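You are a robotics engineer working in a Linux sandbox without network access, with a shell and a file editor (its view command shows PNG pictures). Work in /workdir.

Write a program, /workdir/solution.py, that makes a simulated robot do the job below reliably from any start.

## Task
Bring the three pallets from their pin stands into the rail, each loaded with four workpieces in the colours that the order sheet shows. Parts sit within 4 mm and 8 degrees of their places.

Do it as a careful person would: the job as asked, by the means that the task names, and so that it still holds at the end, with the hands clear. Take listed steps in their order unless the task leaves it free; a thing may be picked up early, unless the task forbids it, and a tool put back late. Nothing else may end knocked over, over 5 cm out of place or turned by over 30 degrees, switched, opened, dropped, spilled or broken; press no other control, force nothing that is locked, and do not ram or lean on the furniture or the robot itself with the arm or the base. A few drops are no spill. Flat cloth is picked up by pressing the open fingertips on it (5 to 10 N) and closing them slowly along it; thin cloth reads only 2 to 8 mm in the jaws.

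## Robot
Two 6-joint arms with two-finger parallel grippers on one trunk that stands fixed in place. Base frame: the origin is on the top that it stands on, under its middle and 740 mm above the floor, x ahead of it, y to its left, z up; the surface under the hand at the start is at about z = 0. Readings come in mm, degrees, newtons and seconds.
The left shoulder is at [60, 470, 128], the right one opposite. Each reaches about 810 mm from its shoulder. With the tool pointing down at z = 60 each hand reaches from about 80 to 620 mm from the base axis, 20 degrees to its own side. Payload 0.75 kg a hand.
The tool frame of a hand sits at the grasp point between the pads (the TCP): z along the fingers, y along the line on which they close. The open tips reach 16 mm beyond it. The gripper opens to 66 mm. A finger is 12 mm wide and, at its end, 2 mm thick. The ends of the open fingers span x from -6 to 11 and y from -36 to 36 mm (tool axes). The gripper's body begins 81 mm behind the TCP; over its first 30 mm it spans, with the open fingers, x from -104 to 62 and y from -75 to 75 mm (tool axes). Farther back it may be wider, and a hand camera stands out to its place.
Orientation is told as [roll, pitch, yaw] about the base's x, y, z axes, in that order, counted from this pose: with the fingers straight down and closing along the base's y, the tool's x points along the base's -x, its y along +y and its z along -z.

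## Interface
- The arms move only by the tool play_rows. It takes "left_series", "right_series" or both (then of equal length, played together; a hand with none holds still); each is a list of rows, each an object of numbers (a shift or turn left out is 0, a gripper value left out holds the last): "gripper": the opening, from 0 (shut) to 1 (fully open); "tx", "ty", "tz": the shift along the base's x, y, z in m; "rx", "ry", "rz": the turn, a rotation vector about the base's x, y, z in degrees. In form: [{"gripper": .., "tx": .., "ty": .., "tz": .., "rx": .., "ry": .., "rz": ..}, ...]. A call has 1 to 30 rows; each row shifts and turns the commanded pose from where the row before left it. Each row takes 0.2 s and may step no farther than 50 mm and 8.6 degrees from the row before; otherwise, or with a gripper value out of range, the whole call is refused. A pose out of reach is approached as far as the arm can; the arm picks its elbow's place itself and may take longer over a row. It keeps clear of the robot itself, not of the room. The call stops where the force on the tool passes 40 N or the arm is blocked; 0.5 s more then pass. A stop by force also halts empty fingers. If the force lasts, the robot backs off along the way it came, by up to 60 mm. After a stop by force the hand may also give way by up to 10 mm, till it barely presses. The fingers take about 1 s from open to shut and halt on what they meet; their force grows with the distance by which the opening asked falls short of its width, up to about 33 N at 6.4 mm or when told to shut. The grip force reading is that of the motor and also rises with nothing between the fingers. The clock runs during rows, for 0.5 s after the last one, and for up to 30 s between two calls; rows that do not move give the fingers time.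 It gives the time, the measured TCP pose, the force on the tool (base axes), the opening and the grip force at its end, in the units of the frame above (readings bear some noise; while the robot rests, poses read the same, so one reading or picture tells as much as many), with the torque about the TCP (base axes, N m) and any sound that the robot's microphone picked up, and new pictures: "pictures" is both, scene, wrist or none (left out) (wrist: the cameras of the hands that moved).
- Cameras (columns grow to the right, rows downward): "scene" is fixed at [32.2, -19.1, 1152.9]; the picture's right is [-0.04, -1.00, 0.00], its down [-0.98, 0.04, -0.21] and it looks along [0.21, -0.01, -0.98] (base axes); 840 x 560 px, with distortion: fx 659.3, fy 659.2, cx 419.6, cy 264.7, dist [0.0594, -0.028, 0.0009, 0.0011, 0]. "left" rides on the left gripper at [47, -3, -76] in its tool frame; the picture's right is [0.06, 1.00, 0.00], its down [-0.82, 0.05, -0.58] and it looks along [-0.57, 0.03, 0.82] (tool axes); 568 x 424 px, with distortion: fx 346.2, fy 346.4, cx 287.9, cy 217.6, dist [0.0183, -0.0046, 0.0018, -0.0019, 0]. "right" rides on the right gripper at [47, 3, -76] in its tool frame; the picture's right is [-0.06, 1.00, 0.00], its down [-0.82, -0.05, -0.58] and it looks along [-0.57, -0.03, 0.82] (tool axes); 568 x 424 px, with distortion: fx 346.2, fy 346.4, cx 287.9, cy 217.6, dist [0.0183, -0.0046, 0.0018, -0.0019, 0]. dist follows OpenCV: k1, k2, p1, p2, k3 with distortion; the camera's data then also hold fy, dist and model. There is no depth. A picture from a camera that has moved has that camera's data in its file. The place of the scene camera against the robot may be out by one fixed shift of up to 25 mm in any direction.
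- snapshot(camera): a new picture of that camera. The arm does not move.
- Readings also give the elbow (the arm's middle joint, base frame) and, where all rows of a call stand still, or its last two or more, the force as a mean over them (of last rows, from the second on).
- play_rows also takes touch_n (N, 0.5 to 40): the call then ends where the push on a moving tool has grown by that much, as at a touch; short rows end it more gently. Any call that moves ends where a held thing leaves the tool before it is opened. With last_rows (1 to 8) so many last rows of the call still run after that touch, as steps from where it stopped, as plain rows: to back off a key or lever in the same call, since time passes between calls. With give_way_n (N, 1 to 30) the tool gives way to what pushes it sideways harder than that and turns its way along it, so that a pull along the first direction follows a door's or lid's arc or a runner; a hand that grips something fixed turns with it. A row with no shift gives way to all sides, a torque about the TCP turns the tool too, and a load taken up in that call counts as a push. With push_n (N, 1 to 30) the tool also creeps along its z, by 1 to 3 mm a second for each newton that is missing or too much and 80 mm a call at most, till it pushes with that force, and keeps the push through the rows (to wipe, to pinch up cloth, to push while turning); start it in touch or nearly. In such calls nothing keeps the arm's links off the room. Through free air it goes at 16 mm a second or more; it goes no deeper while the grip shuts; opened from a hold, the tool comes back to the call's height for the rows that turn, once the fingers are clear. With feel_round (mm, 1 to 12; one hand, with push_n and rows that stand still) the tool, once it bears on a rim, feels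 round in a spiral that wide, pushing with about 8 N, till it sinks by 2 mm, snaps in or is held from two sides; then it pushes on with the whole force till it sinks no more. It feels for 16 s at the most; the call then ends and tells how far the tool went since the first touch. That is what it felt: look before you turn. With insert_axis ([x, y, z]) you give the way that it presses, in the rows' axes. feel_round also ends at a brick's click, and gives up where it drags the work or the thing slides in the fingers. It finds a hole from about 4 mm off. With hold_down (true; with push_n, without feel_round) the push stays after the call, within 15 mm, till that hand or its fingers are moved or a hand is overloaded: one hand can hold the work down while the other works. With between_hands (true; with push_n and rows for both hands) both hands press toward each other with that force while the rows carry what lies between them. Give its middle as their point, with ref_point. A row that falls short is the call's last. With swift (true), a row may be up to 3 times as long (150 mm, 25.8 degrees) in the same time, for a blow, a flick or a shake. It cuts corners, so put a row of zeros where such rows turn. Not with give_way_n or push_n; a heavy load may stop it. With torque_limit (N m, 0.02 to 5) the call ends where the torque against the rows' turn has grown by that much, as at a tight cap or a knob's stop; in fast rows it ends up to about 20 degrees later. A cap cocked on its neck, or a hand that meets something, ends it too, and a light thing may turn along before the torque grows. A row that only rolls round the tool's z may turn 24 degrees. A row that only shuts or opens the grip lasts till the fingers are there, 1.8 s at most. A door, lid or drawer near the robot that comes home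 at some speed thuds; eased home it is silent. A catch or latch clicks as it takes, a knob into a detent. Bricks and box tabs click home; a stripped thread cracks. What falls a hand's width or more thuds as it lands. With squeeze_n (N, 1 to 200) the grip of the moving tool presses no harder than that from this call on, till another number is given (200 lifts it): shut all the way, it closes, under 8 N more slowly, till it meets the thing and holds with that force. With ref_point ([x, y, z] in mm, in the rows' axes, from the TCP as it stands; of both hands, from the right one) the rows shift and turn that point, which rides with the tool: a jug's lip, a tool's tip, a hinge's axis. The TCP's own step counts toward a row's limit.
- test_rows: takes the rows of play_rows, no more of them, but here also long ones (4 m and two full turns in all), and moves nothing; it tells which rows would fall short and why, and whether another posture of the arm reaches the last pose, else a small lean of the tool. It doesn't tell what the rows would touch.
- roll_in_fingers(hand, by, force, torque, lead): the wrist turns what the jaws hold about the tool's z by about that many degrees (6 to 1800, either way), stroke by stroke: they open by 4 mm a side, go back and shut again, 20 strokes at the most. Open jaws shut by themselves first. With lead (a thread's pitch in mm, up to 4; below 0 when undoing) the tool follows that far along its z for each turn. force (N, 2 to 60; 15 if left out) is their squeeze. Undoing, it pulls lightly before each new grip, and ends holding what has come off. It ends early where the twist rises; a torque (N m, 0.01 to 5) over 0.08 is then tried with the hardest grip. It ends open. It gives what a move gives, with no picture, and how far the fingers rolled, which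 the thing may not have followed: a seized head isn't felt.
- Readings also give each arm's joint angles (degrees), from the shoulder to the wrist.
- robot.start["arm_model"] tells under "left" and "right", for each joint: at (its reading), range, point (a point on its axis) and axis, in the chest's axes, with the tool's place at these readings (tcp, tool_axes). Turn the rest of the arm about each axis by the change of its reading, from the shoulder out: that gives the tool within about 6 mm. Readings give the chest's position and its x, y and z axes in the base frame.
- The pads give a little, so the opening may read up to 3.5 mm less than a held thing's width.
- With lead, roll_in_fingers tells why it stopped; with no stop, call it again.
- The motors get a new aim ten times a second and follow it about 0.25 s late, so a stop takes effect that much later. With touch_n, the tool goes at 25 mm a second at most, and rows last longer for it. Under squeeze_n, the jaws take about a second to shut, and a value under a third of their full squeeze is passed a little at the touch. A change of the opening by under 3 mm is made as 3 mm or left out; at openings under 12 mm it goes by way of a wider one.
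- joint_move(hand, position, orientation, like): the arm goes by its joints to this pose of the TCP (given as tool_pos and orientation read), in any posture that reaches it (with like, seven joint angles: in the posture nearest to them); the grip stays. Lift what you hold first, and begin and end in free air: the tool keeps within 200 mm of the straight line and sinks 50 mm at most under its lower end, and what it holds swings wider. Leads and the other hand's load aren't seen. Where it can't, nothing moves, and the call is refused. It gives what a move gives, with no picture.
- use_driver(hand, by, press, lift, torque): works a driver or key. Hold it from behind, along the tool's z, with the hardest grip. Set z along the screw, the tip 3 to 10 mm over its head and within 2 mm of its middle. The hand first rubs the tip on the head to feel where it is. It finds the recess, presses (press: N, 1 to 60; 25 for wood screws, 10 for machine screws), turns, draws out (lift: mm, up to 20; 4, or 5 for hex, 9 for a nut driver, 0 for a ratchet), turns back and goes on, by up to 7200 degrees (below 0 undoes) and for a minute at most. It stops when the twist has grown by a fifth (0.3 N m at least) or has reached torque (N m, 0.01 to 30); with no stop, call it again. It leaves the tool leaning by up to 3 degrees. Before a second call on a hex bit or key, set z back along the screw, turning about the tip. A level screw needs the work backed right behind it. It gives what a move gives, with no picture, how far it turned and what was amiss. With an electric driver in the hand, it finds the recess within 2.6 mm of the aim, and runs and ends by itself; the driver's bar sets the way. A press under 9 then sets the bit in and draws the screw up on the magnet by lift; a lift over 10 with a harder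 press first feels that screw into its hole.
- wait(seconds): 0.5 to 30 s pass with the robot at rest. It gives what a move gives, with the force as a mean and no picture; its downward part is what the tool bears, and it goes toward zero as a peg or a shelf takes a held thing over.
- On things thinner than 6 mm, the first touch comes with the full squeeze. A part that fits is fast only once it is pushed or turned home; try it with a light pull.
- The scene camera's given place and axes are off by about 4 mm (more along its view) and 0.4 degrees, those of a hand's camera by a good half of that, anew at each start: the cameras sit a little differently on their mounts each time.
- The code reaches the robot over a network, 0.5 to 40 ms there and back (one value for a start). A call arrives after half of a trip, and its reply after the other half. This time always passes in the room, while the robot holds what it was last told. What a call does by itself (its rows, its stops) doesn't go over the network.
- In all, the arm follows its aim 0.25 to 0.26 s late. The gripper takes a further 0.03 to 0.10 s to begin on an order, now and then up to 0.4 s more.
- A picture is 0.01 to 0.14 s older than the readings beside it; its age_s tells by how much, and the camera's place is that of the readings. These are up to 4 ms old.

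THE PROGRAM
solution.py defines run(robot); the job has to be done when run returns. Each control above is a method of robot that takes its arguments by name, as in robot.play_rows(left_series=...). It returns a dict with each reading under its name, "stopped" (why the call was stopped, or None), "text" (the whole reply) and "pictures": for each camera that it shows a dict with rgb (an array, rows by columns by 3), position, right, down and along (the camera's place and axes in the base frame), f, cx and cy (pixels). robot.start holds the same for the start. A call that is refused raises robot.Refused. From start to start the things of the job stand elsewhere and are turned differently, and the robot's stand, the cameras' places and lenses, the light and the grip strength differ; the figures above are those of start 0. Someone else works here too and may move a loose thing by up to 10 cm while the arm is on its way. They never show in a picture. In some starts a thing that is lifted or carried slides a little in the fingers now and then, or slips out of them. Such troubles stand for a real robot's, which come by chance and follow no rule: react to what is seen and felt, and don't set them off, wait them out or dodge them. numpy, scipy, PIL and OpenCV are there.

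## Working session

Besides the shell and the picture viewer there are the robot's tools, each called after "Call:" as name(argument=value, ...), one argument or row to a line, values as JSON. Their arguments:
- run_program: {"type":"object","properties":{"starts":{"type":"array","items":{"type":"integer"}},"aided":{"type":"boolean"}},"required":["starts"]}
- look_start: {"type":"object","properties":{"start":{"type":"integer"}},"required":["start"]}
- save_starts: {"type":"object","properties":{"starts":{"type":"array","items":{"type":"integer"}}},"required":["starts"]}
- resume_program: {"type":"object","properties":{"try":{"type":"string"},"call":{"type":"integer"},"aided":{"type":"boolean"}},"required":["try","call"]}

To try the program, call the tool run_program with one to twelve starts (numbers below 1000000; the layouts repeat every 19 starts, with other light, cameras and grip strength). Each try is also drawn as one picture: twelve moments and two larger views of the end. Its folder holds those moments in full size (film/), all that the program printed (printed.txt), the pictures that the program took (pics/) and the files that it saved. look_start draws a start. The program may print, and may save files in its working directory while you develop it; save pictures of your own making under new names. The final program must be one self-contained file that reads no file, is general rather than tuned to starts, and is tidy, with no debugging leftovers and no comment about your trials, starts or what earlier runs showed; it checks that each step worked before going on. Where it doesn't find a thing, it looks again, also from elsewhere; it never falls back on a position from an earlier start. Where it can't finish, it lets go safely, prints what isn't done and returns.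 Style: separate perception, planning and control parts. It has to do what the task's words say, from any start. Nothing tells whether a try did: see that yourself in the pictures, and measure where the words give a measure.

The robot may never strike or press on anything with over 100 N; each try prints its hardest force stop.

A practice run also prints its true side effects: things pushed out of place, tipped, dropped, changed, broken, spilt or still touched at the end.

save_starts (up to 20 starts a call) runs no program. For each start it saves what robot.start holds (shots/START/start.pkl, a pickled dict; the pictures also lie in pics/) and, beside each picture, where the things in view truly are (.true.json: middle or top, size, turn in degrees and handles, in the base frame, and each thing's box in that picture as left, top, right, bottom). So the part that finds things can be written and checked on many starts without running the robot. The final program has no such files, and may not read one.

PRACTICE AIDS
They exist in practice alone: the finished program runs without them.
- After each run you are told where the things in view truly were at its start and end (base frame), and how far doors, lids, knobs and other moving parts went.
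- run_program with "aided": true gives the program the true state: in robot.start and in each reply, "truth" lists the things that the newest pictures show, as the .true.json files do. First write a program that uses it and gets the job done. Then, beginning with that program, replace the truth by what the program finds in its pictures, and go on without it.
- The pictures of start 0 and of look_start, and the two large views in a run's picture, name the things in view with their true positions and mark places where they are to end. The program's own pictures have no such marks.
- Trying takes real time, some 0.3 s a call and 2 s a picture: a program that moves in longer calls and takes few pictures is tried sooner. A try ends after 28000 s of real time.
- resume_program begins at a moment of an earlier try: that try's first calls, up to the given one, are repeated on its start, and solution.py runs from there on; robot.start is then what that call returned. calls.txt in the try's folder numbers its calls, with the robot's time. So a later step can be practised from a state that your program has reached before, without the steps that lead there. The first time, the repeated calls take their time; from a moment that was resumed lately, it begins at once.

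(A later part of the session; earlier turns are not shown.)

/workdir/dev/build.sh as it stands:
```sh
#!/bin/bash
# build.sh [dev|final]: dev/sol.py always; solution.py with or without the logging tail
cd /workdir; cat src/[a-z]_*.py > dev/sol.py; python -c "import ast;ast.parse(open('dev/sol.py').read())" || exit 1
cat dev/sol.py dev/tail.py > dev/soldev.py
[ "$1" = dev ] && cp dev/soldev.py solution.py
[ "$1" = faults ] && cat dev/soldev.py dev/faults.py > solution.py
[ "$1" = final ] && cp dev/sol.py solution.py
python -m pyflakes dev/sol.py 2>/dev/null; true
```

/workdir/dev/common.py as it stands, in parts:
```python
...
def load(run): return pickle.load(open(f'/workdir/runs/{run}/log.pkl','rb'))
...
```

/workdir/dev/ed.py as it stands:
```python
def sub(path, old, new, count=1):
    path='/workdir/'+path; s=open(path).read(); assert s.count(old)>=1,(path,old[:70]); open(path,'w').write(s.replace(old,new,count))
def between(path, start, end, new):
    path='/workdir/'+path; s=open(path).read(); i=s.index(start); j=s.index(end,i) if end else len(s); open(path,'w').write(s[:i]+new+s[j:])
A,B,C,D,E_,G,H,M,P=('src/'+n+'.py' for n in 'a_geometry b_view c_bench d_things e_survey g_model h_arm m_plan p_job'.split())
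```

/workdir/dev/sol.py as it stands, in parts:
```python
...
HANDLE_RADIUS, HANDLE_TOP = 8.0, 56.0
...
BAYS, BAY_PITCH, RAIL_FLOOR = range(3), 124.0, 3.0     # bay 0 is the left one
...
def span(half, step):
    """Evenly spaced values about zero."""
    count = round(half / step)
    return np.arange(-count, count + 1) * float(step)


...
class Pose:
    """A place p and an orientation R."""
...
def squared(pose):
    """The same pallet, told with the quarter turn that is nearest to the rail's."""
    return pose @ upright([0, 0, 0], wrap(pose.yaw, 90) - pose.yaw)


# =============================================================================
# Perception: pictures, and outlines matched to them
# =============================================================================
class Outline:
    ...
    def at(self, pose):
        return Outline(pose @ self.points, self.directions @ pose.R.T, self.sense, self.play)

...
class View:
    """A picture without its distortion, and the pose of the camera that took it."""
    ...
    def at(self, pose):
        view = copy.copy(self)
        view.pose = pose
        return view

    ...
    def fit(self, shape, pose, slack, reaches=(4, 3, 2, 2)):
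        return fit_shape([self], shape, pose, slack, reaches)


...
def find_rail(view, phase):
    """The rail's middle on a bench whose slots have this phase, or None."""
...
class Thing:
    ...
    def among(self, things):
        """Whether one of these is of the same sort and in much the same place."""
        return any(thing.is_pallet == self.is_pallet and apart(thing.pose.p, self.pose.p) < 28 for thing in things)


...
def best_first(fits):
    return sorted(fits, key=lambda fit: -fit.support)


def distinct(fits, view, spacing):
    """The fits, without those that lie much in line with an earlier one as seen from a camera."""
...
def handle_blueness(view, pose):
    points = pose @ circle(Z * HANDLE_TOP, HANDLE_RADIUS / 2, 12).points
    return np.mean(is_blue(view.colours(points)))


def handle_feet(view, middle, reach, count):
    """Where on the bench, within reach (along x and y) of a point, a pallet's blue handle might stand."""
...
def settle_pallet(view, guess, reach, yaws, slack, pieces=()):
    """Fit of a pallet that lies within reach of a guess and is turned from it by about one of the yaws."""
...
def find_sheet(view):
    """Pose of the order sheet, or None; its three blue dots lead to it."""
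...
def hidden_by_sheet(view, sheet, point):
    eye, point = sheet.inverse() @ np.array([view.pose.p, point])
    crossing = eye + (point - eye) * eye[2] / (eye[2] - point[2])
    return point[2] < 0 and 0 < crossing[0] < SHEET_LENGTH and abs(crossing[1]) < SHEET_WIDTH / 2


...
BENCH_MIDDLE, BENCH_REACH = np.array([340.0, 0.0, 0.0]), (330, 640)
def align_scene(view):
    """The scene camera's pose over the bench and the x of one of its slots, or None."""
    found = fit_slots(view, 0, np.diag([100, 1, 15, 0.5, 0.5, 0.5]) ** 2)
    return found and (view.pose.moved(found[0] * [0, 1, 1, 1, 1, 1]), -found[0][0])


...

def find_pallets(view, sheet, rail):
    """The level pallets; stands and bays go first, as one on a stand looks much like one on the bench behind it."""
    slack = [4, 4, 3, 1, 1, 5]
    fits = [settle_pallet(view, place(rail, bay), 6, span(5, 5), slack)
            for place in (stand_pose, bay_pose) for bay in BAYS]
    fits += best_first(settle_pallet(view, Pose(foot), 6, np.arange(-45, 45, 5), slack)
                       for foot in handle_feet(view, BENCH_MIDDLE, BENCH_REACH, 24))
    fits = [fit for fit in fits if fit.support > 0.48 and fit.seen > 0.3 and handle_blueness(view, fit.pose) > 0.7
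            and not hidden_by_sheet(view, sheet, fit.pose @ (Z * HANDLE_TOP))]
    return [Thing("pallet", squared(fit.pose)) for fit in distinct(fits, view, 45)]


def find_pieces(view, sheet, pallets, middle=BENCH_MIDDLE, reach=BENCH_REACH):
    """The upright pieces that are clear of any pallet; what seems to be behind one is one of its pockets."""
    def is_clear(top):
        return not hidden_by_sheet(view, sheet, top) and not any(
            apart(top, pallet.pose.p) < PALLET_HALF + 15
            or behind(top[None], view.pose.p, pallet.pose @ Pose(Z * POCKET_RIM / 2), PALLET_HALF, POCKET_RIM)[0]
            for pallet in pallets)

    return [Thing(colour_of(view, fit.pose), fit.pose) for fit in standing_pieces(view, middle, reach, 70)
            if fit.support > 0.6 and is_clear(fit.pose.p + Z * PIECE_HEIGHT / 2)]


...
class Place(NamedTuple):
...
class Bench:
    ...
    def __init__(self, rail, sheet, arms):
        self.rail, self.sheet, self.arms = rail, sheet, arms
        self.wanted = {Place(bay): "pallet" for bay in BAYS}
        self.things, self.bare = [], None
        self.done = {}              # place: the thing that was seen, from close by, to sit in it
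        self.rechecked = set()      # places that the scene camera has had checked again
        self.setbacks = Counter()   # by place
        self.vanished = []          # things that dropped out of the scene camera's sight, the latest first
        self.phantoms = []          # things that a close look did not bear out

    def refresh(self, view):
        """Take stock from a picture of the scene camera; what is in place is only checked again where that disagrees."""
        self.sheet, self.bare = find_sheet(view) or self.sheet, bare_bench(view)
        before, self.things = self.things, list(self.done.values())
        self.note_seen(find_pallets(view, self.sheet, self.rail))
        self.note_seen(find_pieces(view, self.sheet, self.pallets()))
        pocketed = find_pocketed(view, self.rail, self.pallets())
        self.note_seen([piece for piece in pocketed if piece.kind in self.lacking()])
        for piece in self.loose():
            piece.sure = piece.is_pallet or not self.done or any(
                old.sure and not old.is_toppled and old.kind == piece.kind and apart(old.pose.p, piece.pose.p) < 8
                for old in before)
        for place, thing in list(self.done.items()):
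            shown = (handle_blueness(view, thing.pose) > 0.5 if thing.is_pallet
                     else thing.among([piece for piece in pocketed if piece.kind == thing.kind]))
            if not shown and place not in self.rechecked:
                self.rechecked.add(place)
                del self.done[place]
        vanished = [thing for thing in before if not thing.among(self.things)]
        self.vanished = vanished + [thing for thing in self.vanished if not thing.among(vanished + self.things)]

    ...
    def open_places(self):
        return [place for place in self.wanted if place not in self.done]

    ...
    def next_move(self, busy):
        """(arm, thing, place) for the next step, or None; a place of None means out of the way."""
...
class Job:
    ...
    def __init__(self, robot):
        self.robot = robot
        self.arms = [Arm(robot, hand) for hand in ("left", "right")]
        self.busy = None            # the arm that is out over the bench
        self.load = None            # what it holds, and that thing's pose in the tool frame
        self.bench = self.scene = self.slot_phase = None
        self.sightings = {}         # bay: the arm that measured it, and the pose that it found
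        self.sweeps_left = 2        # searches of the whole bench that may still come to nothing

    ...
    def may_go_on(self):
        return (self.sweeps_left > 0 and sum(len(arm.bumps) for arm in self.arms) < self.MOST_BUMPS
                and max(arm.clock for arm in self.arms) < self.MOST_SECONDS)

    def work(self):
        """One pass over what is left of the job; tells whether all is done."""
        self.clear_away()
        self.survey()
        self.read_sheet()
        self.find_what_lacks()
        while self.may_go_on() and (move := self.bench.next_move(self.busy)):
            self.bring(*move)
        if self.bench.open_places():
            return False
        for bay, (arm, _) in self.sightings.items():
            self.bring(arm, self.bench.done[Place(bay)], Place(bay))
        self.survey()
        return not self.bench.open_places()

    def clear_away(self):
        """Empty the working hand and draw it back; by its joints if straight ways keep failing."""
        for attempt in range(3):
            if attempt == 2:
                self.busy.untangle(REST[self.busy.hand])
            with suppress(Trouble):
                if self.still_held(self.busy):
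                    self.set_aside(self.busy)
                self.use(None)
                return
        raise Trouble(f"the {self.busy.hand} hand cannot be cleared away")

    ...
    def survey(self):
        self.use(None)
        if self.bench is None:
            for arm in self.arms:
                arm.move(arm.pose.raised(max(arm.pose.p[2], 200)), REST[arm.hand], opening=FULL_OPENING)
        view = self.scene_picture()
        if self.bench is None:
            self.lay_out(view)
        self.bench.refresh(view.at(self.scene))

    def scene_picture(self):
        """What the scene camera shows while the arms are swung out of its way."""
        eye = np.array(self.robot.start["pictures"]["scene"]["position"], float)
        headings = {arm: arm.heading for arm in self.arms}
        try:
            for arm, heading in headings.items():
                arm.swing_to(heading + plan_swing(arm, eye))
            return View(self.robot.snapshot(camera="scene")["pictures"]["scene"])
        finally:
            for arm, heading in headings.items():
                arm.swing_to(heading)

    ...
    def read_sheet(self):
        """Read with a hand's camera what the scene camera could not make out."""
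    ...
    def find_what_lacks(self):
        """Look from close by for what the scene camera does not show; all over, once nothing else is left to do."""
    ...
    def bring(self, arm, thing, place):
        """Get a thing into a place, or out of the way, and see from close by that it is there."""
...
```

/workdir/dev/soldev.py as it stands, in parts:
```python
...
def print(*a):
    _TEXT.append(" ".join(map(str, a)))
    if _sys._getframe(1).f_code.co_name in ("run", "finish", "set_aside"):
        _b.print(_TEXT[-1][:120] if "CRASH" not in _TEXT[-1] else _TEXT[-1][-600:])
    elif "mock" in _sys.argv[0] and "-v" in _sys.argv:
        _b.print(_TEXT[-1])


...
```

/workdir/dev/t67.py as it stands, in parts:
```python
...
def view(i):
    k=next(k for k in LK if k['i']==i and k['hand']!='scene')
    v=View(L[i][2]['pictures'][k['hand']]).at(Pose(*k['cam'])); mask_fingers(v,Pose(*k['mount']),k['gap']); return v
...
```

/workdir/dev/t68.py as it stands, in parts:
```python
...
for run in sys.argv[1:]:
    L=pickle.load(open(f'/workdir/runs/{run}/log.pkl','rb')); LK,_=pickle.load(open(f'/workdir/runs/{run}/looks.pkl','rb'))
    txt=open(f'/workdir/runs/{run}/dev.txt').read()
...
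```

```bash
cd /workdir; grep -E "SURVEY|loose|MOVE|STRAY|Taking|BLOCKED|SWING|miss [0-9.]+ pallet" runs/019_start43/dev.txt | sed 's/  */ /g' | cut -c1-150 | uniq | head -90; echo; grep -E "SURVEY|loose|MOVE|STRAY|Taking|BLOCKED|SWING|pallet" runs/019_start26/dev.txt | sed 's/  */ /g' | cut -c1-150 | uniq | head -90
```

```text
[2 t5] SWING right -110 [ -394.4 -1065.7 1314.3]
[7 t20] SURVEY cpu 3.6 rail [ 249.1 66.0 3.0] sheet [ 497.9 74.3 4.8] order rbrsbssbsrbr done 0
 loose pallet [ 398.8 224.4 54.3] yaw 0 tilt 1 
 loose pallet [ 398.7 64.6 54.3] yaw 0 tilt 1 
 loose pallet [398.8 -95.4 54.3] yaw -0 tilt 0 
 loose red [ 208.1 -416.5 19.4] yaw 0 tilt 0 shade 0.65
 loose black [ 261.7 -332.1 17.2] yaw -0 tilt 0 shade 0.15
 loose black [ 277.4 -400.5 17.5] yaw 0 tilt 0 shade 0.15
 loose black [ 283.4 428.5 18.6] yaw 0 tilt 0 shade 0.23
 loose silver [ 256.9 495.9 16.1] yaw -0 tilt 0 shade 1.23
 loose red [ 347.8 457.9 18.1] yaw 0 tilt 0 shade 0.70
 loose red [ 376.9 396.1 16.0] yaw 0 tilt 0 shade 0.68
 loose black [ 311.7 364.2 18.4] yaw 0 tilt 0 shade 0.23
 loose silver [ 319.3 520.9 18.2] yaw 0 tilt 0 shade 0.98
[7 t20] MOVE left pallet [ 398.8 224.4 54.3] -> the left bay
[22 t58] STRAY red [ 249.1 -383.0 18.1] 3 cpu 1.9 [ 192.8 -347.4 18.8] tilt 0
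[31 t76] STRAY silver [ 235.0 -374.1 18.2] 3 cpu 6.8 None
[40 t100] STRAY silver [ 237.0 -352.0 18.6] 3 cpu 6.4 [ 177.4 -278.6 17.9] tilt 0
[40 t100] MOVE right pallet [398.8 -95.4 54.3] -> the right bay
[69 t152] miss 0.65 pallet [249.6 -58.2 3.4]
[69 t152] MOVE left pallet [ 398.8 224.4 54.3] -> the left bay
[103 t218] miss 0.58 pallet [ 249.4 189.7 3.3]
[103 t218] MOVE left pallet [ 398.7 64.6 54.3] -> the middle bay
[128 t257] miss 2.04 pallet [ 247.8 67.7 2.9]
[142 t278] miss 1.67 pallet [ 250.4 66.8 3.4]
[142 t278] MOVE left silver [ 256.9 495.9 16.1] -> the front right pocket of the left bay
[162 t311] MOVE left red [ 347.8 457.9 18.1] -> the front left pocket of the left bay
[184 t348] MOVE left black [ 283.4 428.5 18.6] -> the back right pocket of the left bay
[206 t384] MOVE left red [ 376.9 396.1 16.0] -> the back left pocket of the left bay
[227 t419] MOVE left silver [ 319.3 520.9 18.2] -> the front left pocket of the middle bay
[246 t455] MOVE left black [ 311.7 364.2 18.4] -> the back left pocket of the middle bay
[270 t497] MOVE right red [ 192.8 -347.4 18.8] -> the front right pocket of the right bay
[295 t537] MOVE right black [ 261.7 -332.1 17.2] -> the front left pocket of the right bay
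[319 t578] MOVE right red [ 208.1 -416.5 19.4] -> the back right pocket of the right bay
[349 t613] MOVE right silver [ 244.8 -263.2 19.9] -> the back left pocket of the right bay
[370 t648] MOVE right black [ 277.4 -400.5 17.5] -> the front right pocket of the middle bay
[390 t683] MOVE right silver [ 177.4 -278.6 17.9] -> the back right pocket of the middle bay
[410 t716] BLOCKED
[425 t740] miss 1.18 pallet [249.9 -58.0 4.0]
[428 t751] miss 0.57 pallet [ 249.0 189.5 3.7]
[430 t754] miss 1.40 pallet [ 250.1 66.9 3.6]
[431 t760] SWING right -110 [ -394.4 -1065.7 1314.3]
[436 t774] SURVEY cpu 2.3 rail [ 249.1 66.0 3.0] sheet [ 497.9 74.2 4.8] order rbrsbssbsrbr done 13
 loose pallet [ 249.0 189.5 3.7] yaw -0 tilt 0 
 loose black [221.4 -31.3 22.4] yaw -0 tilt 0 shade 0.17
[436 t774] SWING right -110 [ -394.4 -1065.7 1314.3]
[441 t791] SURVEY cpu 2.2 rail [ 249.1 66.0 3.0] sheet [ 497.9 74.2 4.9] order rbrsbssbsrbr done 9
 loose silver [ 222.9 162.3 19.7] yaw -0 tilt 0 shade 0.94
 loose red [ 223.2 216.3 22.0] yaw -0 tilt 0 shade 0.52
 loose black [ 276.1 163.3 22.7] yaw -0 tilt 0 shade 0.16
 loose red [ 275.8 216.2 22.9] yaw 0 tilt 0 shade 0.50
 loose silver [ 383.5 117.6 17.8] yaw 0 tilt 0 shade 0.79
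[447 t807] STRAY pallet [ 249.0 189.5 3.7] 3 cpu 6.7 None
[453 t831] STRAY pallet [ 399.1 226.0 54.0] 3 cpu 1.8 None
[459 t850] STRAY pallet [ 399.1 66.0 54.0] 3 cpu 0.1 None
[466 t873] STRAY pallet [399.1 -94.0 54.0] 3 cpu 0.1 None
[473 t893] STRAY pallet [ 300.0 170.0 0.0] 3 cpu 3.1 None
[480 t913] STRAY pallet [ 130.0 170.0 0.0] 3 cpu 6.5 None
[488 t937] STRAY pallet [ 300.0 340.0 0.0] 3 cpu 6.9 None
[501 t969] STRAY pallet [ 130.0 340.0 0.0] 3 cpu 7.0 None
[507 t992] STRAY pallet [ 300.0 0.0 0.0] 3 cpu 2.4 None
[513 t1011] STRAY pallet [ 470.0 170.0 0.0] 3 cpu 1.7 None
[519 t1031] STRAY pallet [ 130.0 0.0 0.0] 2 cpu 2.8 None
[525 t1050] STRAY pallet [ 470.0 340.0 0.0] 3 cpu 6.7 None
[529 t1069] STRAY pallet [ 470.0 0.0 0.0] 2 cpu 0.0 None
[538 t1086] STRAY pallet [ 300.0 510.0 0.0] 3 cpu 7.3 None
[553 t1123] STRAY pallet [ 130.0 510.0 0.0] 3 cpu 7.3 None
[561 t1153] STRAY pallet [ 300.0 -170.0 0.0] 3 cpu 0.1 None
[567 t1171] STRAY pallet [ 130.0 -170.0 0.0] 3 cpu 1.5 None
[574 t1192] STRAY pallet [ 470.0 510.0 0.0] 3 cpu 3.6 None
[581 t1216] STRAY pallet [ 470.0 -170.0 0.0] 3 cpu 0.1 None
[589 t1234] STRAY pallet [ 300.0 -340.0 0.0] 3 cpu 0.1 None
[600 t1255] STRAY pallet [ 130.0 -340.0 0.0] 3 cpu 0.1 None
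[606 t1272] STRAY pallet [ 470.0 -340.0 0.0] 3 cpu 0.1 None
[615 t1290] STRAY pallet [ 300.0 -510.0 0.0] 3 cpu 0.1 None
[628 t1314] STRAY pallet [ 130.0 -510.0 0.0] 3 cpu 0.1 None
[635 t1335] STRAY pallet [ 470.0 -510.0 0.0] 3 cpu 0.1 None
[641 t1352] STRAY black [221.4 -31.3 22.4] 3 cpu 5.6 [221.6 -31.1 22.5] tilt 0
[641 t1352] MOVE right black [221.6 -31.1 22.5] -> the front left pocket of the right bay
[644 t1371] SWING right -110 [ -394.4 -1065.7 1314.3]
[649 t1386] SURVEY cpu 2.1 rail [ 249.1 66.0 3.0] sheet [ 498.0 74.3 4.8] order rbrsbssbsrbr done 10
 loose silver [ 224.3 163.4 18.4] yaw 0 tilt 0 shade 0.94
 loose red [ 278.6 218.9 17.9] yaw -0 tilt 0 shade 0.50
 loose black [ 268.6 146.3 17.7] yaw 0 tilt 0 shade 0.07
 loose red [ 225.5 217.4 17.4] yaw 0 tilt 0 shade 0.52
[655 t1402] STRAY pallet [ 249.0 189.5 3.7] 3 cpu 6.1 None
[661 t1425] STRAY pallet [ 399.1 226.0 54.0] 3 cpu 1.7 None
[667 t1444] STRAY pallet [ 399.1 66.0 54.0] 3 cpu 0.1 None
[674 t1466] STRAY pallet [399.1 -94.0 54.0] 3 cpu 0.1 None
[681 t1486] STRAY pallet [ 300.0 170.0 0.0] 3 cpu 3.0 None

[2 t9] SWING right -80 [ -24.5 -1081.1 851.5]
[5 t20] SURVEY cpu 3.6 rail [260.6 -13.0 3.0] sheet [ 508.3 49.2 5.1] order rbrsbssbsrbr done 0
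 loose pallet [410.3 -15.3 54.0] yaw 0 tilt 1 
 loose pallet [ 410.4 -175.1 54.3] yaw 0 tilt 0 
 loose pallet [ 438.4 225.6 2.9] yaw 1 tilt 1 
 loose red [ 230.3 -441.1 18.5] yaw 0 tilt 0 shade 0.69
 loose red [ 248.7 -373.2 18.3] yaw 0 tilt 0 shade 0.66
 loose silver [ 334.2 -324.3 18.5] yaw 0 tilt 1 shade 0.87
 loose black [ 298.6 -458.8 17.4] yaw -0 tilt 0 shade 0.19
 loose black [ 316.7 -391.5 17.4] yaw -0 tilt 0 shade 0.18
 loose silver [ 266.6 -305.6 18.2] yaw 0 tilt 0 shade 1.05
 loose red [ 292.1 334.6 17.8] yaw 0 tilt 0 shade 0.62
 loose silver [ 289.7 401.7 18.8] yaw 0 tilt 1 shade 0.97
 loose black [ 222.1 332.3 18.0] yaw -0 tilt 0 shade 0.33
 loose silver [ 220.0 399.1 18.7] yaw 0 tilt 0 shade 1.07
 loose red [ 293.5 264.2 17.8] yaw -0 tilt 1 shade 0.62
[5 t20] MOVE left pallet [ 438.4 225.6 2.9] -> the left bay
[20 t56] STRAY black [ 263.5 346.4 18.2] 3 cpu 6.6 [ 223.2 260.8 18.3] tilt 0
[20 t56] MOVE left pallet [ 438.4 225.6 2.9] -> the left bay
[24 t71] settle_pallet locate_pallet [ 438.4 232.0 1.8] yaw 10.1 tilt 3.1 sup 0.11 seen 1.00 cpu 0.1
[26 t73] settle_pallet locate_pallet [ 434.6 235.2 3.7] yaw 1.0 tilt 0.8 sup 0.13 seen 1.00 cpu 0.1
Taking a fresh look: the pallet is not where it was
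[27 t77] SWING right -80 [ -24.5 -1081.1 851.5]
[30 t88] SURVEY cpu 3.6 rail [260.6 -13.0 3.0] sheet [ 508.4 49.4 4.9] order rbrsbssbsrbr done 0
 loose pallet [ 411.1 146.4 53.2] yaw 0 tilt 0 
 loose pallet [410.4 -15.2 53.9] yaw 0 tilt 1 
 loose pallet [ 410.3 -175.1 54.4] yaw 0 tilt 0 
 loose red [ 230.2 -441.1 18.4] yaw 0 tilt 1 shade 0.69
 loose black [ 298.7 -458.8 17.3] yaw -0 tilt 0 shade 0.19
 loose red [ 248.7 -373.0 18.2] yaw 0 tilt 0 shade 0.66
 loose silver [ 335.1 -322.3 16.5] yaw 0 tilt 1 shade 0.88
 loose black [ 316.7 -391.4 17.6] yaw -0 tilt 0 shade 0.18
 loose silver [ 266.6 -305.6 18.3] yaw 0 tilt 0 shade 1.06
 loose red [ 292.1 334.6 17.8] yaw 0 tilt 0 shade 0.62
 loose black [ 222.0 332.1 17.9] yaw 0 tilt 0 shade 0.33
 loose red [ 293.3 264.1 17.7] yaw -0 tilt 1 shade 0.62
 loose silver [ 289.5 401.6 18.8] yaw 0 tilt 0 shade 0.97
 loose silver [ 220.1 399.1 18.8] yaw -0 tilt 0 shade 1.06
[30 t88] MOVE left pallet [ 411.1 146.4 53.2] -> the left bay
[38 t105] STRAY black [ 223.2 260.8 18.3] 3 cpu 8.0 [ 223.1 261.5 19.1] tilt 0
[38 t105] MOVE left pallet [ 411.1 146.4 53.2] -> the left bay
[40 t118] settle_pallet locate_pallet [ 410.2 148.6 54.4] yaw 0.1 tilt 0.1 sup 0.77 seen 1.00 cpu 0.1
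[40 t118] miss inf pallet [ 410.2 148.6 54.4]
[61 t148] settle_pallet locate_pallet [ 259.2 111.2 3.3] yaw -0.3 tilt 0.2 sup 0.74 seen 1.00 cpu 0.1
[61 t148] miss 1.54 pallet [ 259.2 111.2 3.3]
[61 t148] MOVE right pallet [ 410.3 -175.1 54.4] -> the right bay
[72 t181] settle_pallet locate_pallet [ 410.5 -171.4 55.6] yaw -0.0 tilt 0.0 sup 0.78 seen 1.00 cpu 0.1
[72 t181] miss inf pallet [ 410.5 -171.4 55.6]
[92 t210] settle_pallet locate_pallet [ 259.2 -138.5 2.9] yaw -0.0 tilt 0.3 sup 0.76 seen 1.00 cpu 0.1
[92 t210] miss 2.01 pallet [ 259.2 -138.5 2.9]
[105 t230] settle_pallet locate_pallet [ 259.5 -137.4 2.8] yaw 0.0 tilt 0.3 sup 0.75 seen 1.00 cpu 0.1
[105 t230] miss 1.21 pallet [ 259.5 -137.4 2.8]
[105 t230] MOVE right pallet [410.4 -15.2 53.9] -> the middle bay
[109 t236] settle_pallet locate_pallet [410.5 -9.9 55.5] yaw 0.2 tilt 0.1 sup 0.75 seen 1.00 cpu 0.1
[109 t236] miss inf pallet [410.5 -9.9 55.5]
[134 t273] settle_pallet locate_pallet [259.4 -13.6 2.8] yaw -0.2 tilt 0.3 sup 0.76 seen 1.00 cpu 0.1
[134 t273] miss 1.26 pallet [259.4 -13.6 2.8]
[134 t273] MOVE right red [ 230.2 -441.1 18.4] -> the front right pocket of the right bay
[148 t292] settle_pallet measure_pocket [ 259.6 -137.2 3.1] yaw 0.1 tilt 0.0 sup 0.78 seen 0.77 cpu 0.0
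[154 t300] BLOCKED
[157 t304] settle_pallet measure_pocket [ 259.4 -136.4 3.0] yaw -0.1 tilt 0.1 sup 0.79 seen 0.84 cpu 0.0
[167 t319] MOVE right black [ 298.7 -458.8 17.3] -> the front left pocket of the right bay
[177 t340] settle_pallet measure_pocket [ 260.1 -135.9 3.0] yaw -0.1 tilt 0.0 sup 0.84 seen 0.81 cpu 0.0
[187 t354] MOVE right red [ 248.7 -373.0 18.2] -> the back right pocket of the right bay
[199 t372] settle_pallet measure_pocket [ 259.9 -135.7 3.6] yaw -0.1 tilt 0.0 sup 0.93 seen 0.31 cpu 0.0
[208 t385] MOVE right silver [ 266.6 -305.6 18.3] -> the back left pocket of the right bay
[218 t406] settle_pallet measure_pocket [ 259.6 -135.8 3.7] yaw -0.1 tilt 0.0 sup 0.94 seen 0.49 cpu 0.0
[230 t422] MOVE right black [ 316.7 -391.4 17.6] -> the front right pocket of the middle bay
[240 t441] settle_pallet measure_pocket [259.6 -13.3 3.3] yaw 0.0 tilt 0.1 sup 0.78 seen 0.79 cpu 0.0
[247 t450] BLOCKED
[250 t454] settle_pallet measure_pocket [259.5 -13.5 3.1] yaw -0.1 tilt 0.0 sup 0.78 seen 0.82 cpu 0.0
[259 t468] MOVE right silver [ 335.1 -322.3 16.5] -> the back right pocket of the middle bay
[269 t488] settle_pallet measure_pocket [259.7 -12.9 3.9] yaw -0.1 tilt 0.0 sup 0.94 seen 0.26 cpu 0.0
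[280 t504] MOVE left silver [ 220.1 399.1 18.8] -> the front right pocket of the left bay
[301 t530] settle_pallet measure_pocket [ 259.2 111.3 3.2] yaw -0.2 tilt 0.1 sup 0.75 seen 0.70 cpu 0.0
[313 t547] MOVE left red [ 292.1 334.6 17.8] -> the front left pocket of the left bay
[325 t569] settle_pallet measure_pocket [ 259.4 111.7 3.1] yaw -0.2 tilt 0.1 sup 0.85 seen 0.79 cpu 0.0
[334 t583] MOVE left black [ 222.0 332.1 17.9] -> the back right pocket of the left bay
[346 t601] settle_pallet measure_pocket [ 259.4 111.5 3.2] yaw -0.2 tilt 0.0 sup 0.93 seen 0.35 cpu 0.0
[356 t614] MOVE left red [ 293.3 264.1 17.7] -> the back left pocket of the left bay
[366 t634] settle_pallet measure_pocket [ 259.3 111.7 3.3] yaw -0.2 tilt 0.0 sup 0.93 seen 0.43 cpu 0.0
[375 t647] MOVE left silver [ 289.5 401.6 18.8] -> the front left pocket of the middle bay
[385 t669] settle_pallet measure_pocket [259.5 -13.1 3.4] yaw -0.1 tilt 0.1 sup 0.83 seen 0.78 cpu 0.0
[394 t682] MOVE left black [ 223.1 261.5 19.1] -> the back left pocket of the middle bay
[404 t703] settle_pallet measure_pocket [259.4 -13.0 3.2] yaw -0.1 tilt 0.0 sup 0.92 seen 0.39 cpu 0.0
[417 t723] settle_pallet locate_pallet [ 259.2 111.1 3.3] yaw -0.2 tilt 0.3 sup 0.76 seen 1.00 cpu 0.0
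[417 t723] miss 1.51 pallet [ 259.2 111.1 3.3]
[420 t734] settle_pallet locate_pallet [ 259.5 -136.7 2.9] yaw -0.2 tilt 0.4 sup 0.71 seen 1.00 cpu 0.0
[420 t734] miss 1.30 pallet [ 259.5 -136.7 2.9]
[422 t738] settle_pallet locate_pallet [259.4 -13.2 3.5] yaw -0.0 tilt 0.2 sup 0.71 seen 1.00 cpu 0.0
```

```bash
cd /workdir/dev; cat > t69.py <<'E'
import pickle,sys,json,re
from sol import *
np.set_printoptions(precision=0,suppress=True,linewidth=200)
for run in sys.argv[1:]:
    L=pickle.load(open(f'/workdir/runs/{run}/log.pkl','rb'))
    S=[l[2]['pictures']['scene'] for l in L if l[0]=='snapshot']
    v=View(S[0]); al=align_scene(v); v=v.at(al[0]); rail=find_rail(v,al[1]); sheet=find_sheet(v)
    for tag,pic,place in (('first',S[0],stand_pose),('last',S[-1],bay_pose)):
        v=View(pic).at(al[0]); o=[]
        for b in BAYS:
            f=settle_pallet(v,place(rail,b),6,span(5,5),[4,4,3,1,1,5]); o.append('%.2f/%.1f'%(f.support,handle_blueness(v,f.pose)))
        e=[]
        for b in BAYS:
            f=settle_pallet(v,(bay_pose if tag=='first' else stand_pose)(rail,b),6,span(5,5),[4,4,3,1,1,5]); e.append('%.2f/%.1f'%(f.support,handle_blueness(v,f.pose)))
        print(run,tag,o,'empty',e,len(find_pallets(v,sheet,rail)))
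E
python t69.py 019_start26 019_start43 019_start32 018_start36 014_start9 014_start10 014_start11 009_start13 009_start1
```

```text
019_start26 first ['0.69/0.7', '0.68/1.0', '0.76/1.0'] empty ['0.16/0.0', '0.27/0.0', '0.18/0.0'] 3
019_start26 last ['0.41/1.0', '0.47/1.0', '0.45/1.0'] empty ['0.24/0.0', '0.31/0.0', '0.28/0.0'] 0
019_start43 first ['0.59/1.0', '0.65/1.0', '0.72/1.0'] empty ['0.26/0.0', '0.27/0.0', '0.24/0.0'] 3
019_start43 last ['0.46/0.4', '0.52/1.0', '0.42/1.0'] empty ['0.27/0.0', '0.30/0.0', '0.31/0.0'] 1
019_start32 first ['0.72/1.0', '0.68/1.0', '0.21/0.0'] empty ['0.20/0.0', '0.24/0.0', '0.18/0.0'] 3
019_start32 last ['0.43/1.0', '0.41/0.0', '0.40/0.8'] empty ['0.22/0.0', '0.24/0.0', '0.24/0.0'] 0
018_start36 first ['0.31/0.0', '0.21/0.0', '0.75/1.0'] empty ['0.19/0.0', '0.19/0.0', '0.14/0.0'] 3
018_start36 last ['0.47/1.0', '0.45/1.0', '0.46/1.0'] empty ['0.21/0.0', '0.24/0.0', '0.22/0.0'] 0
014_start9 first ['0.85/1.0', '0.86/1.0', '0.90/1.0'] empty ['0.14/0.0', '0.17/0.0', '0.17/0.0'] 3
014_start9 last ['0.57/1.0', '0.56/1.0', '0.48/1.0'] empty ['0.21/0.0', '0.20/0.0', '0.20/0.0'] 3
014_start10 first ['0.76/1.0', '0.78/1.0', '0.79/1.0'] empty ['0.20/0.0', '0.16/0.0', '0.18/0.0'] 3
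014_start10 last ['0.44/1.0', '0.44/1.0', '0.44/1.0'] empty ['0.25/0.0', '0.21/0.0', '0.23/0.0'] 1
014_start11 first ['0.79/1.0', '0.83/1.0', '0.84/1.0'] empty ['0.18/0.0', '0.18/0.0', '0.20/0.0'] 3
014_start11 last ['0.51/1.0', '0.55/1.0', '0.50/1.0'] empty ['0.25/0.0', '0.20/0.0', '0.19/0.0'] 3
009_start13 first ['0.72/1.0', '0.79/1.0', '0.27/0.0'] empty ['0.20/0.0', '0.18/0.0', '0.18/0.0'] 3
009_start13 last ['0.50/1.0', '0.51/1.0', '0.49/1.0'] empty ['0.23/0.0', '0.23/0.0', '0.23/0.0'] 3
009_start1 first ['0.78/1.0', '0.79/1.0', '0.83/1.0'] empty ['0.16/0.0', '0.19/0.0', '0.17/0.0'] 3
009_start1 last ['0.73/0.7', '0.75/1.0', '0.81/1.0'] empty ['0.24/0.0', '0.27/0.0', '0.28/0.0'] 2
```

```bash
cd /workdir/dev; cat > /workdir/tmp/e8.py <<'E'
import sys; sys.path.insert(0,'/workdir/dev')
from ed import *
between(E_,'def find_pallets','def find_pieces','''def find_pallets(view, sheet, rail):
    """The level pallets; stands and bays go first, as one on a stand looks much like one on the bench behind it."""
    slack = [4, 4, 3, 1, 1, 5]
    placed = [settle_pallet(view, place(rail, bay), 6, span(5, 5), slack)
              for place in (stand_pose, bay_pose) for bay in BAYS]
    elsewhere = [settle_pallet(view, Pose(foot), 6, np.arange(-45, 45, 5), slack)
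                 for foot in handle_feet(view, BENCH_MIDDLE, BENCH_REACH, 24)]
    fits = [fit for fit in placed if fit.support > 0.37 and handle_blueness(view, fit.pose) > 0.3]
    fits += [fit for fit in best_first(elsewhere)
             if fit.support > 0.48 and fit.seen > 0.3 and handle_blueness(view, fit.pose) > 0.7
             and not hidden_by_sheet(view, sheet, fit.pose @ (Z * HANDLE_TOP))]
    return [Thing("pallet", squared(fit.pose)) for fit in distinct(fits, view, 45)]


''')
sub(M,'''        self.rechecked = set()      # places that the scene camera has had checked again
''','''        self.disputed = []          # places that are done, but do not look it to the scene camera
''')
sub(M,'''"""Take stock from a picture of the scene camera; what is in place is only checked again where that disagrees."""''','''"""Take stock from a picture of the scene camera; what was seen in place from close by is kept."""''')
between(M,'        for place, thing in list(self.done.items()):','        vanished = [','''        self.disputed = [place for place, thing in self.done.items() if not (
            handle_blueness(view, thing.pose) > 0.5 if thing.is_pallet
            else thing.among([piece for piece in pocketed if piece.kind == thing.kind]))]
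''')
between(P,'    def work(self):','    def clear_away','''    def work(self):
        """One pass over what is left of the job; tells whether all is done."""
        self.clear_away()
        self.survey()
        self.read_sheet()
        self.find_what_lacks()
        while self.may_go_on() and (move := self.bench.next_move(self.busy)):
            self.bring(*move)
        if self.bench.open_places():
            return False
        for bay in BAYS:
            self.check(Place(bay))
        self.survey()
        return not self.bench.open_places()

    def check(self, place):
        """See again from close by that a place is done, and put it right if it is not."""
        arm, _ = self.sightings[place.bay]
        self.bring(arm, self.bench.done[place], place)

''')
sub(P,'''        self.bench.refresh(view.at(self.scene))
''','''        self.bench.refresh(view.at(self.scene))
        for place in self.bench.disputed:
            if place not in self.rechecked and Place(place.bay) in self.bench.done:
                self.rechecked.add(place)
                self.check(place)
''')
sub(P,'''        self.sweeps_left = 2 ''','''        self.rechecked = set()      # places that were checked again on the scene camera's word
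        self.sweeps_left = 2 ''')
E
python /workdir/tmp/e8.py; ./build.sh dev; python t69.py 019_start26 019_start43 019_start32 018_start36 014_start10 009_start1 | cut -c1-40,95-; python t62.py "[26,43,13,32,36,44,0,1,2,3,4,5,6,7,8,9,10,11,12,14,15,16,17,18]"
```

```text
019_start26 first ['0.69/0.7', '0.68/1.00'] 3
019_start26 last ['0.41/1.0', '0.47/1.0''] 3
019_start43 first ['0.59/1.0', '0.65/1.00'] 3
019_start43 last ['0.46/0.4', '0.52/1.0''] 3
019_start32 first ['0.72/1.0', '0.68/1.00'] 3
019_start32 last ['0.43/1.0', '0.41/0.0''] 2
018_start36 first ['0.31/0.0', '0.21/0.00'] 3
018_start36 last ['0.47/1.0', '0.45/1.0''] 3
014_start10 first ['0.76/1.0', '0.78/1.00'] 3
014_start10 last ['0.44/1.0', '0.44/1.0''] 3
009_start1 first ['0.78/1.0', '0.79/1.0''] 3
009_start1 last ['0.73/0.7', '0.75/1.0',] 3
26 2 11 worst 2 miss pallet[410. 135.  54.] miss red[292. 250.  19.]
43 3 10 worst 5
13 3 10 worst 3 miss black[ 291. -416.   19.] miss red[ 221. -421.   19.]
32 2 10 worst 3 order 11 bad 0 miss pallet[410. 185.  54.] miss red[295. 324.  19.] miss black[239. 366.  19.]
36 3 11 worst 3 miss black[ 418. -416.   19.]
44 2 11 worst 4 miss pallet[410. 185.  54.] miss red[349. 351.  19.]
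0 3 12 worst 2
1 3 12 worst 2
2 3 7 worst 3 order 11 bad 0 miss silver[ 254. -275.   19.] miss red[ 188. -349.   19.]
3 3 12 worst 3
4 3 12 worst 2
5 3 12 worst 2
6 3 11 worst 2 miss silver[398. 482.  19.]
7 3 9 worst 2 miss silver[ 266. -318.   19.] miss red[ 230. -453.   19.] miss red[ 248. -385.   19.]
8 3 12 worst 2
9 3 12 worst 3
10 3 12 worst 2
11 3 12 worst 2
12 3 12 worst 3
14 3 12 worst 2 order 11 bad 0
15 3 12 worst 2
16 3 12 worst 3
17 3 12 worst 2
18 3 12 worst 2
```

```bash
cd /workdir/dev; time python mock.py "[9]"
```

```text
9 ['All three pallets are in the rail, loaded as the sheet shows.', 'real 14 cpu 14 calls 333 looks 61'] 16 [331 t551]    
real	0m14.073s
user	0m14.328s
sys	0m0.200s
```

Call:
run_program(
  starts=[98,107,110,111,113,100,97,103],
)

```text
start 98: the program ran to its end; ended at 695 s after 386 calls; force stops 0; side effects: none; picture: runs/020_start98/film.png
truly, at the start (base frame, mm): practice pallet middle [410.0, 185.0, 82.0], turned -90.0 degrees; practice pallet middle [410.0, 25.0, 82.0], turned -90.0 degrees; practice pallet middle [410.0, -135.0, 82.0], turned -90.0 degrees; tall red workpiece middle [343.0, 426.0, 19.0], turned 112.0 degrees; tall silver workpiece middle [252.0, 464.0, 19.0], turned 112.0 degrees; tall red workpiece middle [369.0, 361.0, 19.0], turned 112.0 degrees; tall black workpiece middle [305.0, 335.0, 19.0], turned 112.0 degrees; tall silver workpiece middle [316.0, 491.0, 19.0], turned 112.0 degrees; tall black workpiece middle [302.0, -375.0, 19.0], turned 107.0 degrees; tall black workpiece middle [278.0, 400.0, 19.0], turned 112.0 degrees; tall silver workpiece middle [215.0, -329.0, 19.0], turned 107.0 degrees; tall black workpiece middle [323.0, -442.0, 19.0], turned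 107.0 degrees; tall red workpiece middle [256.0, -463.0, 19.0], turned 107.0 degrees; tall silver workpiece middle [281.0, -308.0, 19.0], turned 107.0 degrees; tall red workpiece middle [235.0, -396.0, 19.0], turned 107.0 degrees; green centre cap middle [435.0, -755.0, 8.0], turned -90.0 degrees
truly, at the end (base frame, mm): practice pallet middle [259.0, 149.0, 31.0], turned -90.0 degrees; practice pallet middle [260.0, 27.0, 31.0], turned -90.0 degrees; practice pallet middle [260.0, -97.0, 31.0], turned -90.0 degrees; tall red workpiece middle [232.0, 176.0, 21.0], turned 112.0 degrees; tall silver workpiece middle [231.0, 122.0, 21.0], turned 112.0 degrees; tall red workpiece middle [286.0, 176.0, 21.0], turned 112.0 degrees; tall black workpiece middle [288.0, 55.0, 21.0], turned 113.0 degrees; tall silver workpiece middle [233.0, 54.0, 21.0], turned 112.0 degrees; tall black workpiece middle [233.0, -70.0, 21.0], turned 108.0 degrees; tall black workpiece middle [286.0, 122.0, 21.0], turned 112.0 degrees; tall silver workpiece middle [286.0, 0.0, 21.0], turned 108.0 degrees; tall black workpiece middle [234.0, 0.0, 21.0], turned 65.0 degrees; tall red workpiece middle [288.0, -124.0, 21.0], turned 107.0 degrees; tall silver workpiece middle [287.0, -71.0, 21.0], turned 108.0 degrees; tall red workpiece middle [234.0, -125.0, 21.0], turned 107.0 degrees; blue supply tray middle [310.0, 413.0, 7.0], turned -68.0 degrees
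Taking a fresh look: the black piece does not go into the front right pocket of the middle bay
All three pallets are in the rail, loaded as the sheet shows.
real 1515 cpu 39 calls 387 looks 66

start 107: the program ran to its end; ended at 635 s after 354 calls; force stops 0; side effects: none; picture: runs/020_start107/film.png
truly, at the start (base frame, mm): practice pallet middle [410.0, 185.0, 82.0], turned -90.0 degrees; practice pallet middle [410.0, 25.0, 82.0], turned -90.0 degrees; practice pallet middle [410.0, -135.0, 82.0], turned -90.0 degrees; tall red workpiece middle [391.0, 430.0, 19.0], turned 115.0 degrees; tall silver workpiece middle [298.0, 463.0, 19.0], turned 115.0 degrees; tall red workpiece middle [421.0, 367.0, 19.0], turned 115.0 degrees; tall black workpiece middle [358.0, 337.0, 19.0], turned 115.0 degrees; tall silver workpiece middle [361.0, 493.0, 19.0], turned 115.0 degrees; tall black workpiece middle [317.0, -373.0, 19.0], turned 71.0 degrees; tall black workpiece middle [328.0, 400.0, 19.0], turned 115.0 degrees; tall silver workpiece middle [273.0, -284.0, 19.0], turned 71.0 degrees; tall black workpiece middle [294.0, -439.0, 19.0], turned 71.0 degrees; tall red workpiece middle [228.0, -417.0, 19.0], turned 71.0 degrees; tall silver workpiece middle [340.0, -307.0, 19.0], turned 71.0 degrees; tall red workpiece middle [251.0, -351.0, 19.0], turned 71.0 degrees; green supply tray middle [284.0, -362.0, 7.0], turned -109.0 degrees
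truly, at the end (base frame, mm): practice pallet middle [260.0, 148.0, 31.0], turned -90.0 degrees; practice pallet middle [260.0, 25.0, 31.0], turned 180.0 degrees; practice pallet middle [260.0, -100.0, 31.0], turned -90.0 degrees; tall red workpiece middle [232.0, 176.0, 21.0], turned 115.0 degrees; tall silver workpiece middle [233.0, 121.0, 21.0], turned 115.0 degrees; tall red workpiece middle [288.0, 175.0, 21.0], turned 115.0 degrees; tall black workpiece middle [288.0, 53.0, 21.0], turned 115.0 degrees; tall silver workpiece middle [233.0, 52.0, 21.0], turned 115.0 degrees; tall black workpiece middle [233.0, -2.0, 21.0], turned 71.0 degrees; tall black workpiece middle [287.0, 121.0, 21.0], turned 116.0 degrees; tall silver workpiece middle [286.0, -73.0, 21.0], turned 71.0 degrees; tall black workpiece middle [232.0, -73.0, 21.0], turned 72.0 degrees; tall red workpiece middle [234.0, -127.0, 21.0], turned 70.0 degrees; tall silver workpiece middle [287.0, -2.0, 21.0], turned 71.0 degrees; tall red workpiece middle [288.0, -127.0, 21.0], turned 71.0 degrees; blue supply tray middle [359.0, 415.0, 7.0], turned -65.0 degrees
All three pallets are in the rail, loaded as the sheet shows.
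real 1198 cpu 34 calls 355 looks 62

start 110: the program ran to its end; ended at 642 s after 373 calls; force stops 0; side effects: none; picture: runs/020_start110/film.png
truly, at the start (base frame, mm): practice pallet middle [410.0, 185.0, 82.0], turned -90.0 degrees; practice pallet middle [410.0, 25.0, 82.0], turned -90.0 degrees; practice pallet middle [410.0, -135.0, 82.0], turned -90.0 degrees; tall red workpiece middle [303.0, 394.0, 19.0], turned 107.0 degrees; tall silver workpiece middle [216.0, 441.0, 19.0], turned 107.0 degrees; tall red workpiece middle [323.0, 327.0, 19.0], turned 107.0 degrees; tall black workpiece middle [256.0, 307.0, 19.0], turned 107.0 degrees; tall silver workpiece middle [283.0, 461.0, 19.0], turned 107.0 degrees; tall black workpiece middle [294.0, -353.0, 19.0], turned 114.0 degrees; tall black workpiece middle [236.0, 374.0, 19.0], turned 107.0 degrees; tall silver workpiece middle [202.0, -318.0, 19.0], turned 114.0 degrees; tall black workpiece middle [323.0, -417.0, 19.0], turned 114.0 degrees; tall red workpiece middle [259.0, -446.0, 19.0], turned 114.0 degrees; tall silver workpiece middle [266.0, -289.0, 19.0], turned 114.0 degrees; tall red workpiece middle [230.0, -382.0, 19.0], turned 114.0 degrees; green centre cap middle [435.0, -755.0, 8.0], turned -90.0 degrees
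truly, at the end (base frame, mm): practice pallet middle [260.0, 147.0, 31.0], turned -90.0 degrees; practice pallet middle [260.0, 25.0, 31.0], turned -90.0 degrees; practice pallet middle [259.0, -98.0, 31.0], turned -90.0 degrees; tall red workpiece middle [233.0, 176.0, 21.0], turned 107.0 degrees; tall silver workpiece middle [234.0, 121.0, 21.0], turned 152.0 degrees; tall red workpiece middle [287.0, 174.0, 21.0], turned 107.0 degrees; tall black workpiece middle [287.0, 120.0, 21.0], turned 107.0 degrees; tall silver workpiece middle [232.0, 53.0, 21.0], turned 107.0 degrees; tall black workpiece middle [230.0, -71.0, 21.0], turned 114.0 degrees; tall black workpiece middle [287.0, 53.0, 21.0], turned 106.0 degrees; tall silver workpiece middle [286.0, -1.0, 21.0], turned 114.0 degrees; tall black workpiece middle [233.0, -1.0, 21.0], turned 114.0 degrees; tall red workpiece middle [286.0, -124.0, 21.0], turned 114.0 degrees; tall silver workpiece middle [286.0, -71.0, 21.0], turned 114.0 degrees; tall red workpiece middle [233.0, -124.0, 21.0], turned 114.0 degrees; planet gear middle [285.0, -785.0, 9.0], turned -90.0 degrees
All three pallets are in the rail, loaded as the sheet shows.
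real 1266 cpu 37 calls 374 looks 63

start 111: the program ran to its end; ended at 703 s after 409 calls; force stops 0; side effects: none; picture: runs/020_start111/film.png
truly, at the start (base frame, mm): practice pallet middle [410.0, 235.0, 82.0], turned -90.0 degrees; practice pallet middle [410.0, 75.0, 82.0], turned -90.0 degrees; practice pallet middle [484.0, -290.0, 28.0], turned 173.0 degrees; tall red workpiece middle [377.0, 429.0, 19.0], turned 80.0 degrees; tall silver workpiece middle [320.0, 511.0, 19.0], turned 80.0 degrees; tall red workpiece middle [364.0, 360.0, 19.0], turned 80.0 degrees; tall black workpiece middle [296.0, 373.0, 19.0], turned 80.0 degrees; tall silver workpiece middle [389.0, 498.0, 19.0], turned 80.0 degrees; tall black workpiece middle [313.0, -280.0, 19.0], turned 88.0 degrees; tall black workpiece middle [308.0, 442.0, 19.0], turned 80.0 degrees; tall silver workpiece middle [245.0, -208.0, 19.0], turned 88.0 degrees; tall black workpiece middle [311.0, -350.0, 19.0], turned 88.0 degrees; tall red workpiece middle [241.0, -348.0, 19.0], turned 88.0 degrees; tall silver workpiece middle [315.0, -210.0, 19.0], turned 88.0 degrees; tall red workpiece middle [243.0, -278.0, 19.0], turned 88.0 degrees; green centre cap middle [435.0, -705.0, 8.0], turned -90.0 degrees
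truly, at the end (base frame, mm): practice pallet middle [260.0, 199.0, 31.0], turned -90.0 degrees; practice pallet middle [261.0, 76.0, 31.0], turned -90.0 degrees; practice pallet middle [260.0, -47.0, 31.0], turned 180.0 degrees; tall red workpiece middle [233.0, 225.0, 21.0], turned 81.0 degrees; tall silver workpiece middle [234.0, 172.0, 21.0], turned 80.0 degrees; tall red workpiece middle [286.0, 227.0, 21.0], turned 80.0 degrees; tall black workpiece middle [286.0, 172.0, 21.0], turned 80.0 degrees; tall silver workpiece middle [233.0, 104.0, 21.0], turned 81.0 degrees; tall black workpiece middle [233.0, 50.0, 21.0], turned 89.0 degrees; tall black workpiece middle [289.0, 103.0, 21.0], turned 82.0 degrees; tall silver workpiece middle [288.0, 50.0, 21.0], turned 89.0 degrees; tall black workpiece middle [234.0, -18.0, 21.0], turned 88.0 degrees; tall red workpiece middle [288.0, -73.0, 21.0], turned 88.0 degrees; tall silver workpiece middle [287.0, -20.0, 21.0], turned 89.0 degrees; tall red workpiece middle [233.0, -73.0, 21.0], turned 88.0 degrees; planet gear middle [285.0, -735.0, 9.0], turned -90.0 degrees
All three pallets are in the rail, loaded as the sheet shows.
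real 1334 cpu 37 calls 410 looks 65

start 113: the simulator could not run this start; take another

start 100: the simulator could not run this start; take another

start 97: the simulator could not run this start; take another

start 103: the program ran to its end; ended at 675 s after 386 calls; force stops 0; side effects: none; picture: runs/020_start103/film.png
truly, at the start (base frame, mm): practice pallet middle [310.0, 235.0, 82.0], turned -90.0 degrees; practice pallet middle [310.0, 75.0, 82.0], turned -90.0 degrees; practice pallet middle [310.0, -85.0, 82.0], turned -90.0 degrees; tall red workpiece middle [289.0, 459.0, 19.0], turned 118.0 degrees; tall silver workpiece middle [194.0, 487.0, 19.0], turned 118.0 degrees; tall red workpiece middle [322.0, 397.0, 19.0], turned 118.0 degrees; tall black workpiece middle [260.0, 364.0, 19.0], turned 118.0 degrees; tall silver workpiece middle [256.0, 520.0, 19.0], turned 118.0 degrees; tall black workpiece middle [360.0, -306.0, 19.0], turned 77.0 degrees; tall black workpiece middle [227.0, 426.0, 19.0], turned 118.0 degrees; tall silver workpiece middle [307.0, -222.0, 19.0], turned 77.0 degrees; tall black workpiece middle [345.0, -374.0, 19.0], turned 77.0 degrees; tall red workpiece middle [277.0, -359.0, 19.0], turned 77.0 degrees; tall silver workpiece middle [376.0, -238.0, 19.0], turned 77.0 degrees; tall red workpiece middle [292.0, -291.0, 19.0], turned 77.0 degrees; green supply tray middle [326.0, -298.0, 7.0], turned -103.0 degrees
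truly, at the end (base frame, mm): practice pallet middle [159.0, 198.0, 31.0], turned -90.0 degrees; practice pallet middle [160.0, 75.0, 31.0], turned -90.0 degrees; practice pallet middle [160.0, -50.0, 31.0], turned -90.0 degrees; tall red workpiece middle [132.0, 224.0, 21.0], turned 116.0 degrees; tall silver workpiece middle [132.0, 170.0, 21.0], turned 130.0 degrees; tall red workpiece middle [186.0, 224.0, 21.0], turned 118.0 degrees; tall black workpiece middle [187.0, 102.0, 21.0], turned 118.0 degrees; tall silver workpiece middle [132.0, 101.0, 21.0], turned 118.0 degrees; tall black workpiece middle [132.0, 47.0, 21.0], turned 77.0 degrees; tall black workpiece middle [187.0, 172.0, 21.0], turned 119.0 degrees; tall silver workpiece middle [187.0, -24.0, 21.0], turned 77.0 degrees; tall black workpiece middle [133.0, -21.0, 21.0], turned 78.0 degrees; tall red workpiece middle [133.0, -77.0, 21.0], turned 78.0 degrees; tall silver workpiece middle [186.0, 48.0, 21.0], turned 81.0 degrees; tall red workpiece middle [187.0, -76.0, 21.0], turned 77.0 degrees; green centre cap middle [335.0, -705.0, 8.0], turned -90.0 degrees
All three pallets are in the rail, loaded as the sheet shows.
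real 1337 cpu 37 calls 387 looks 64
```

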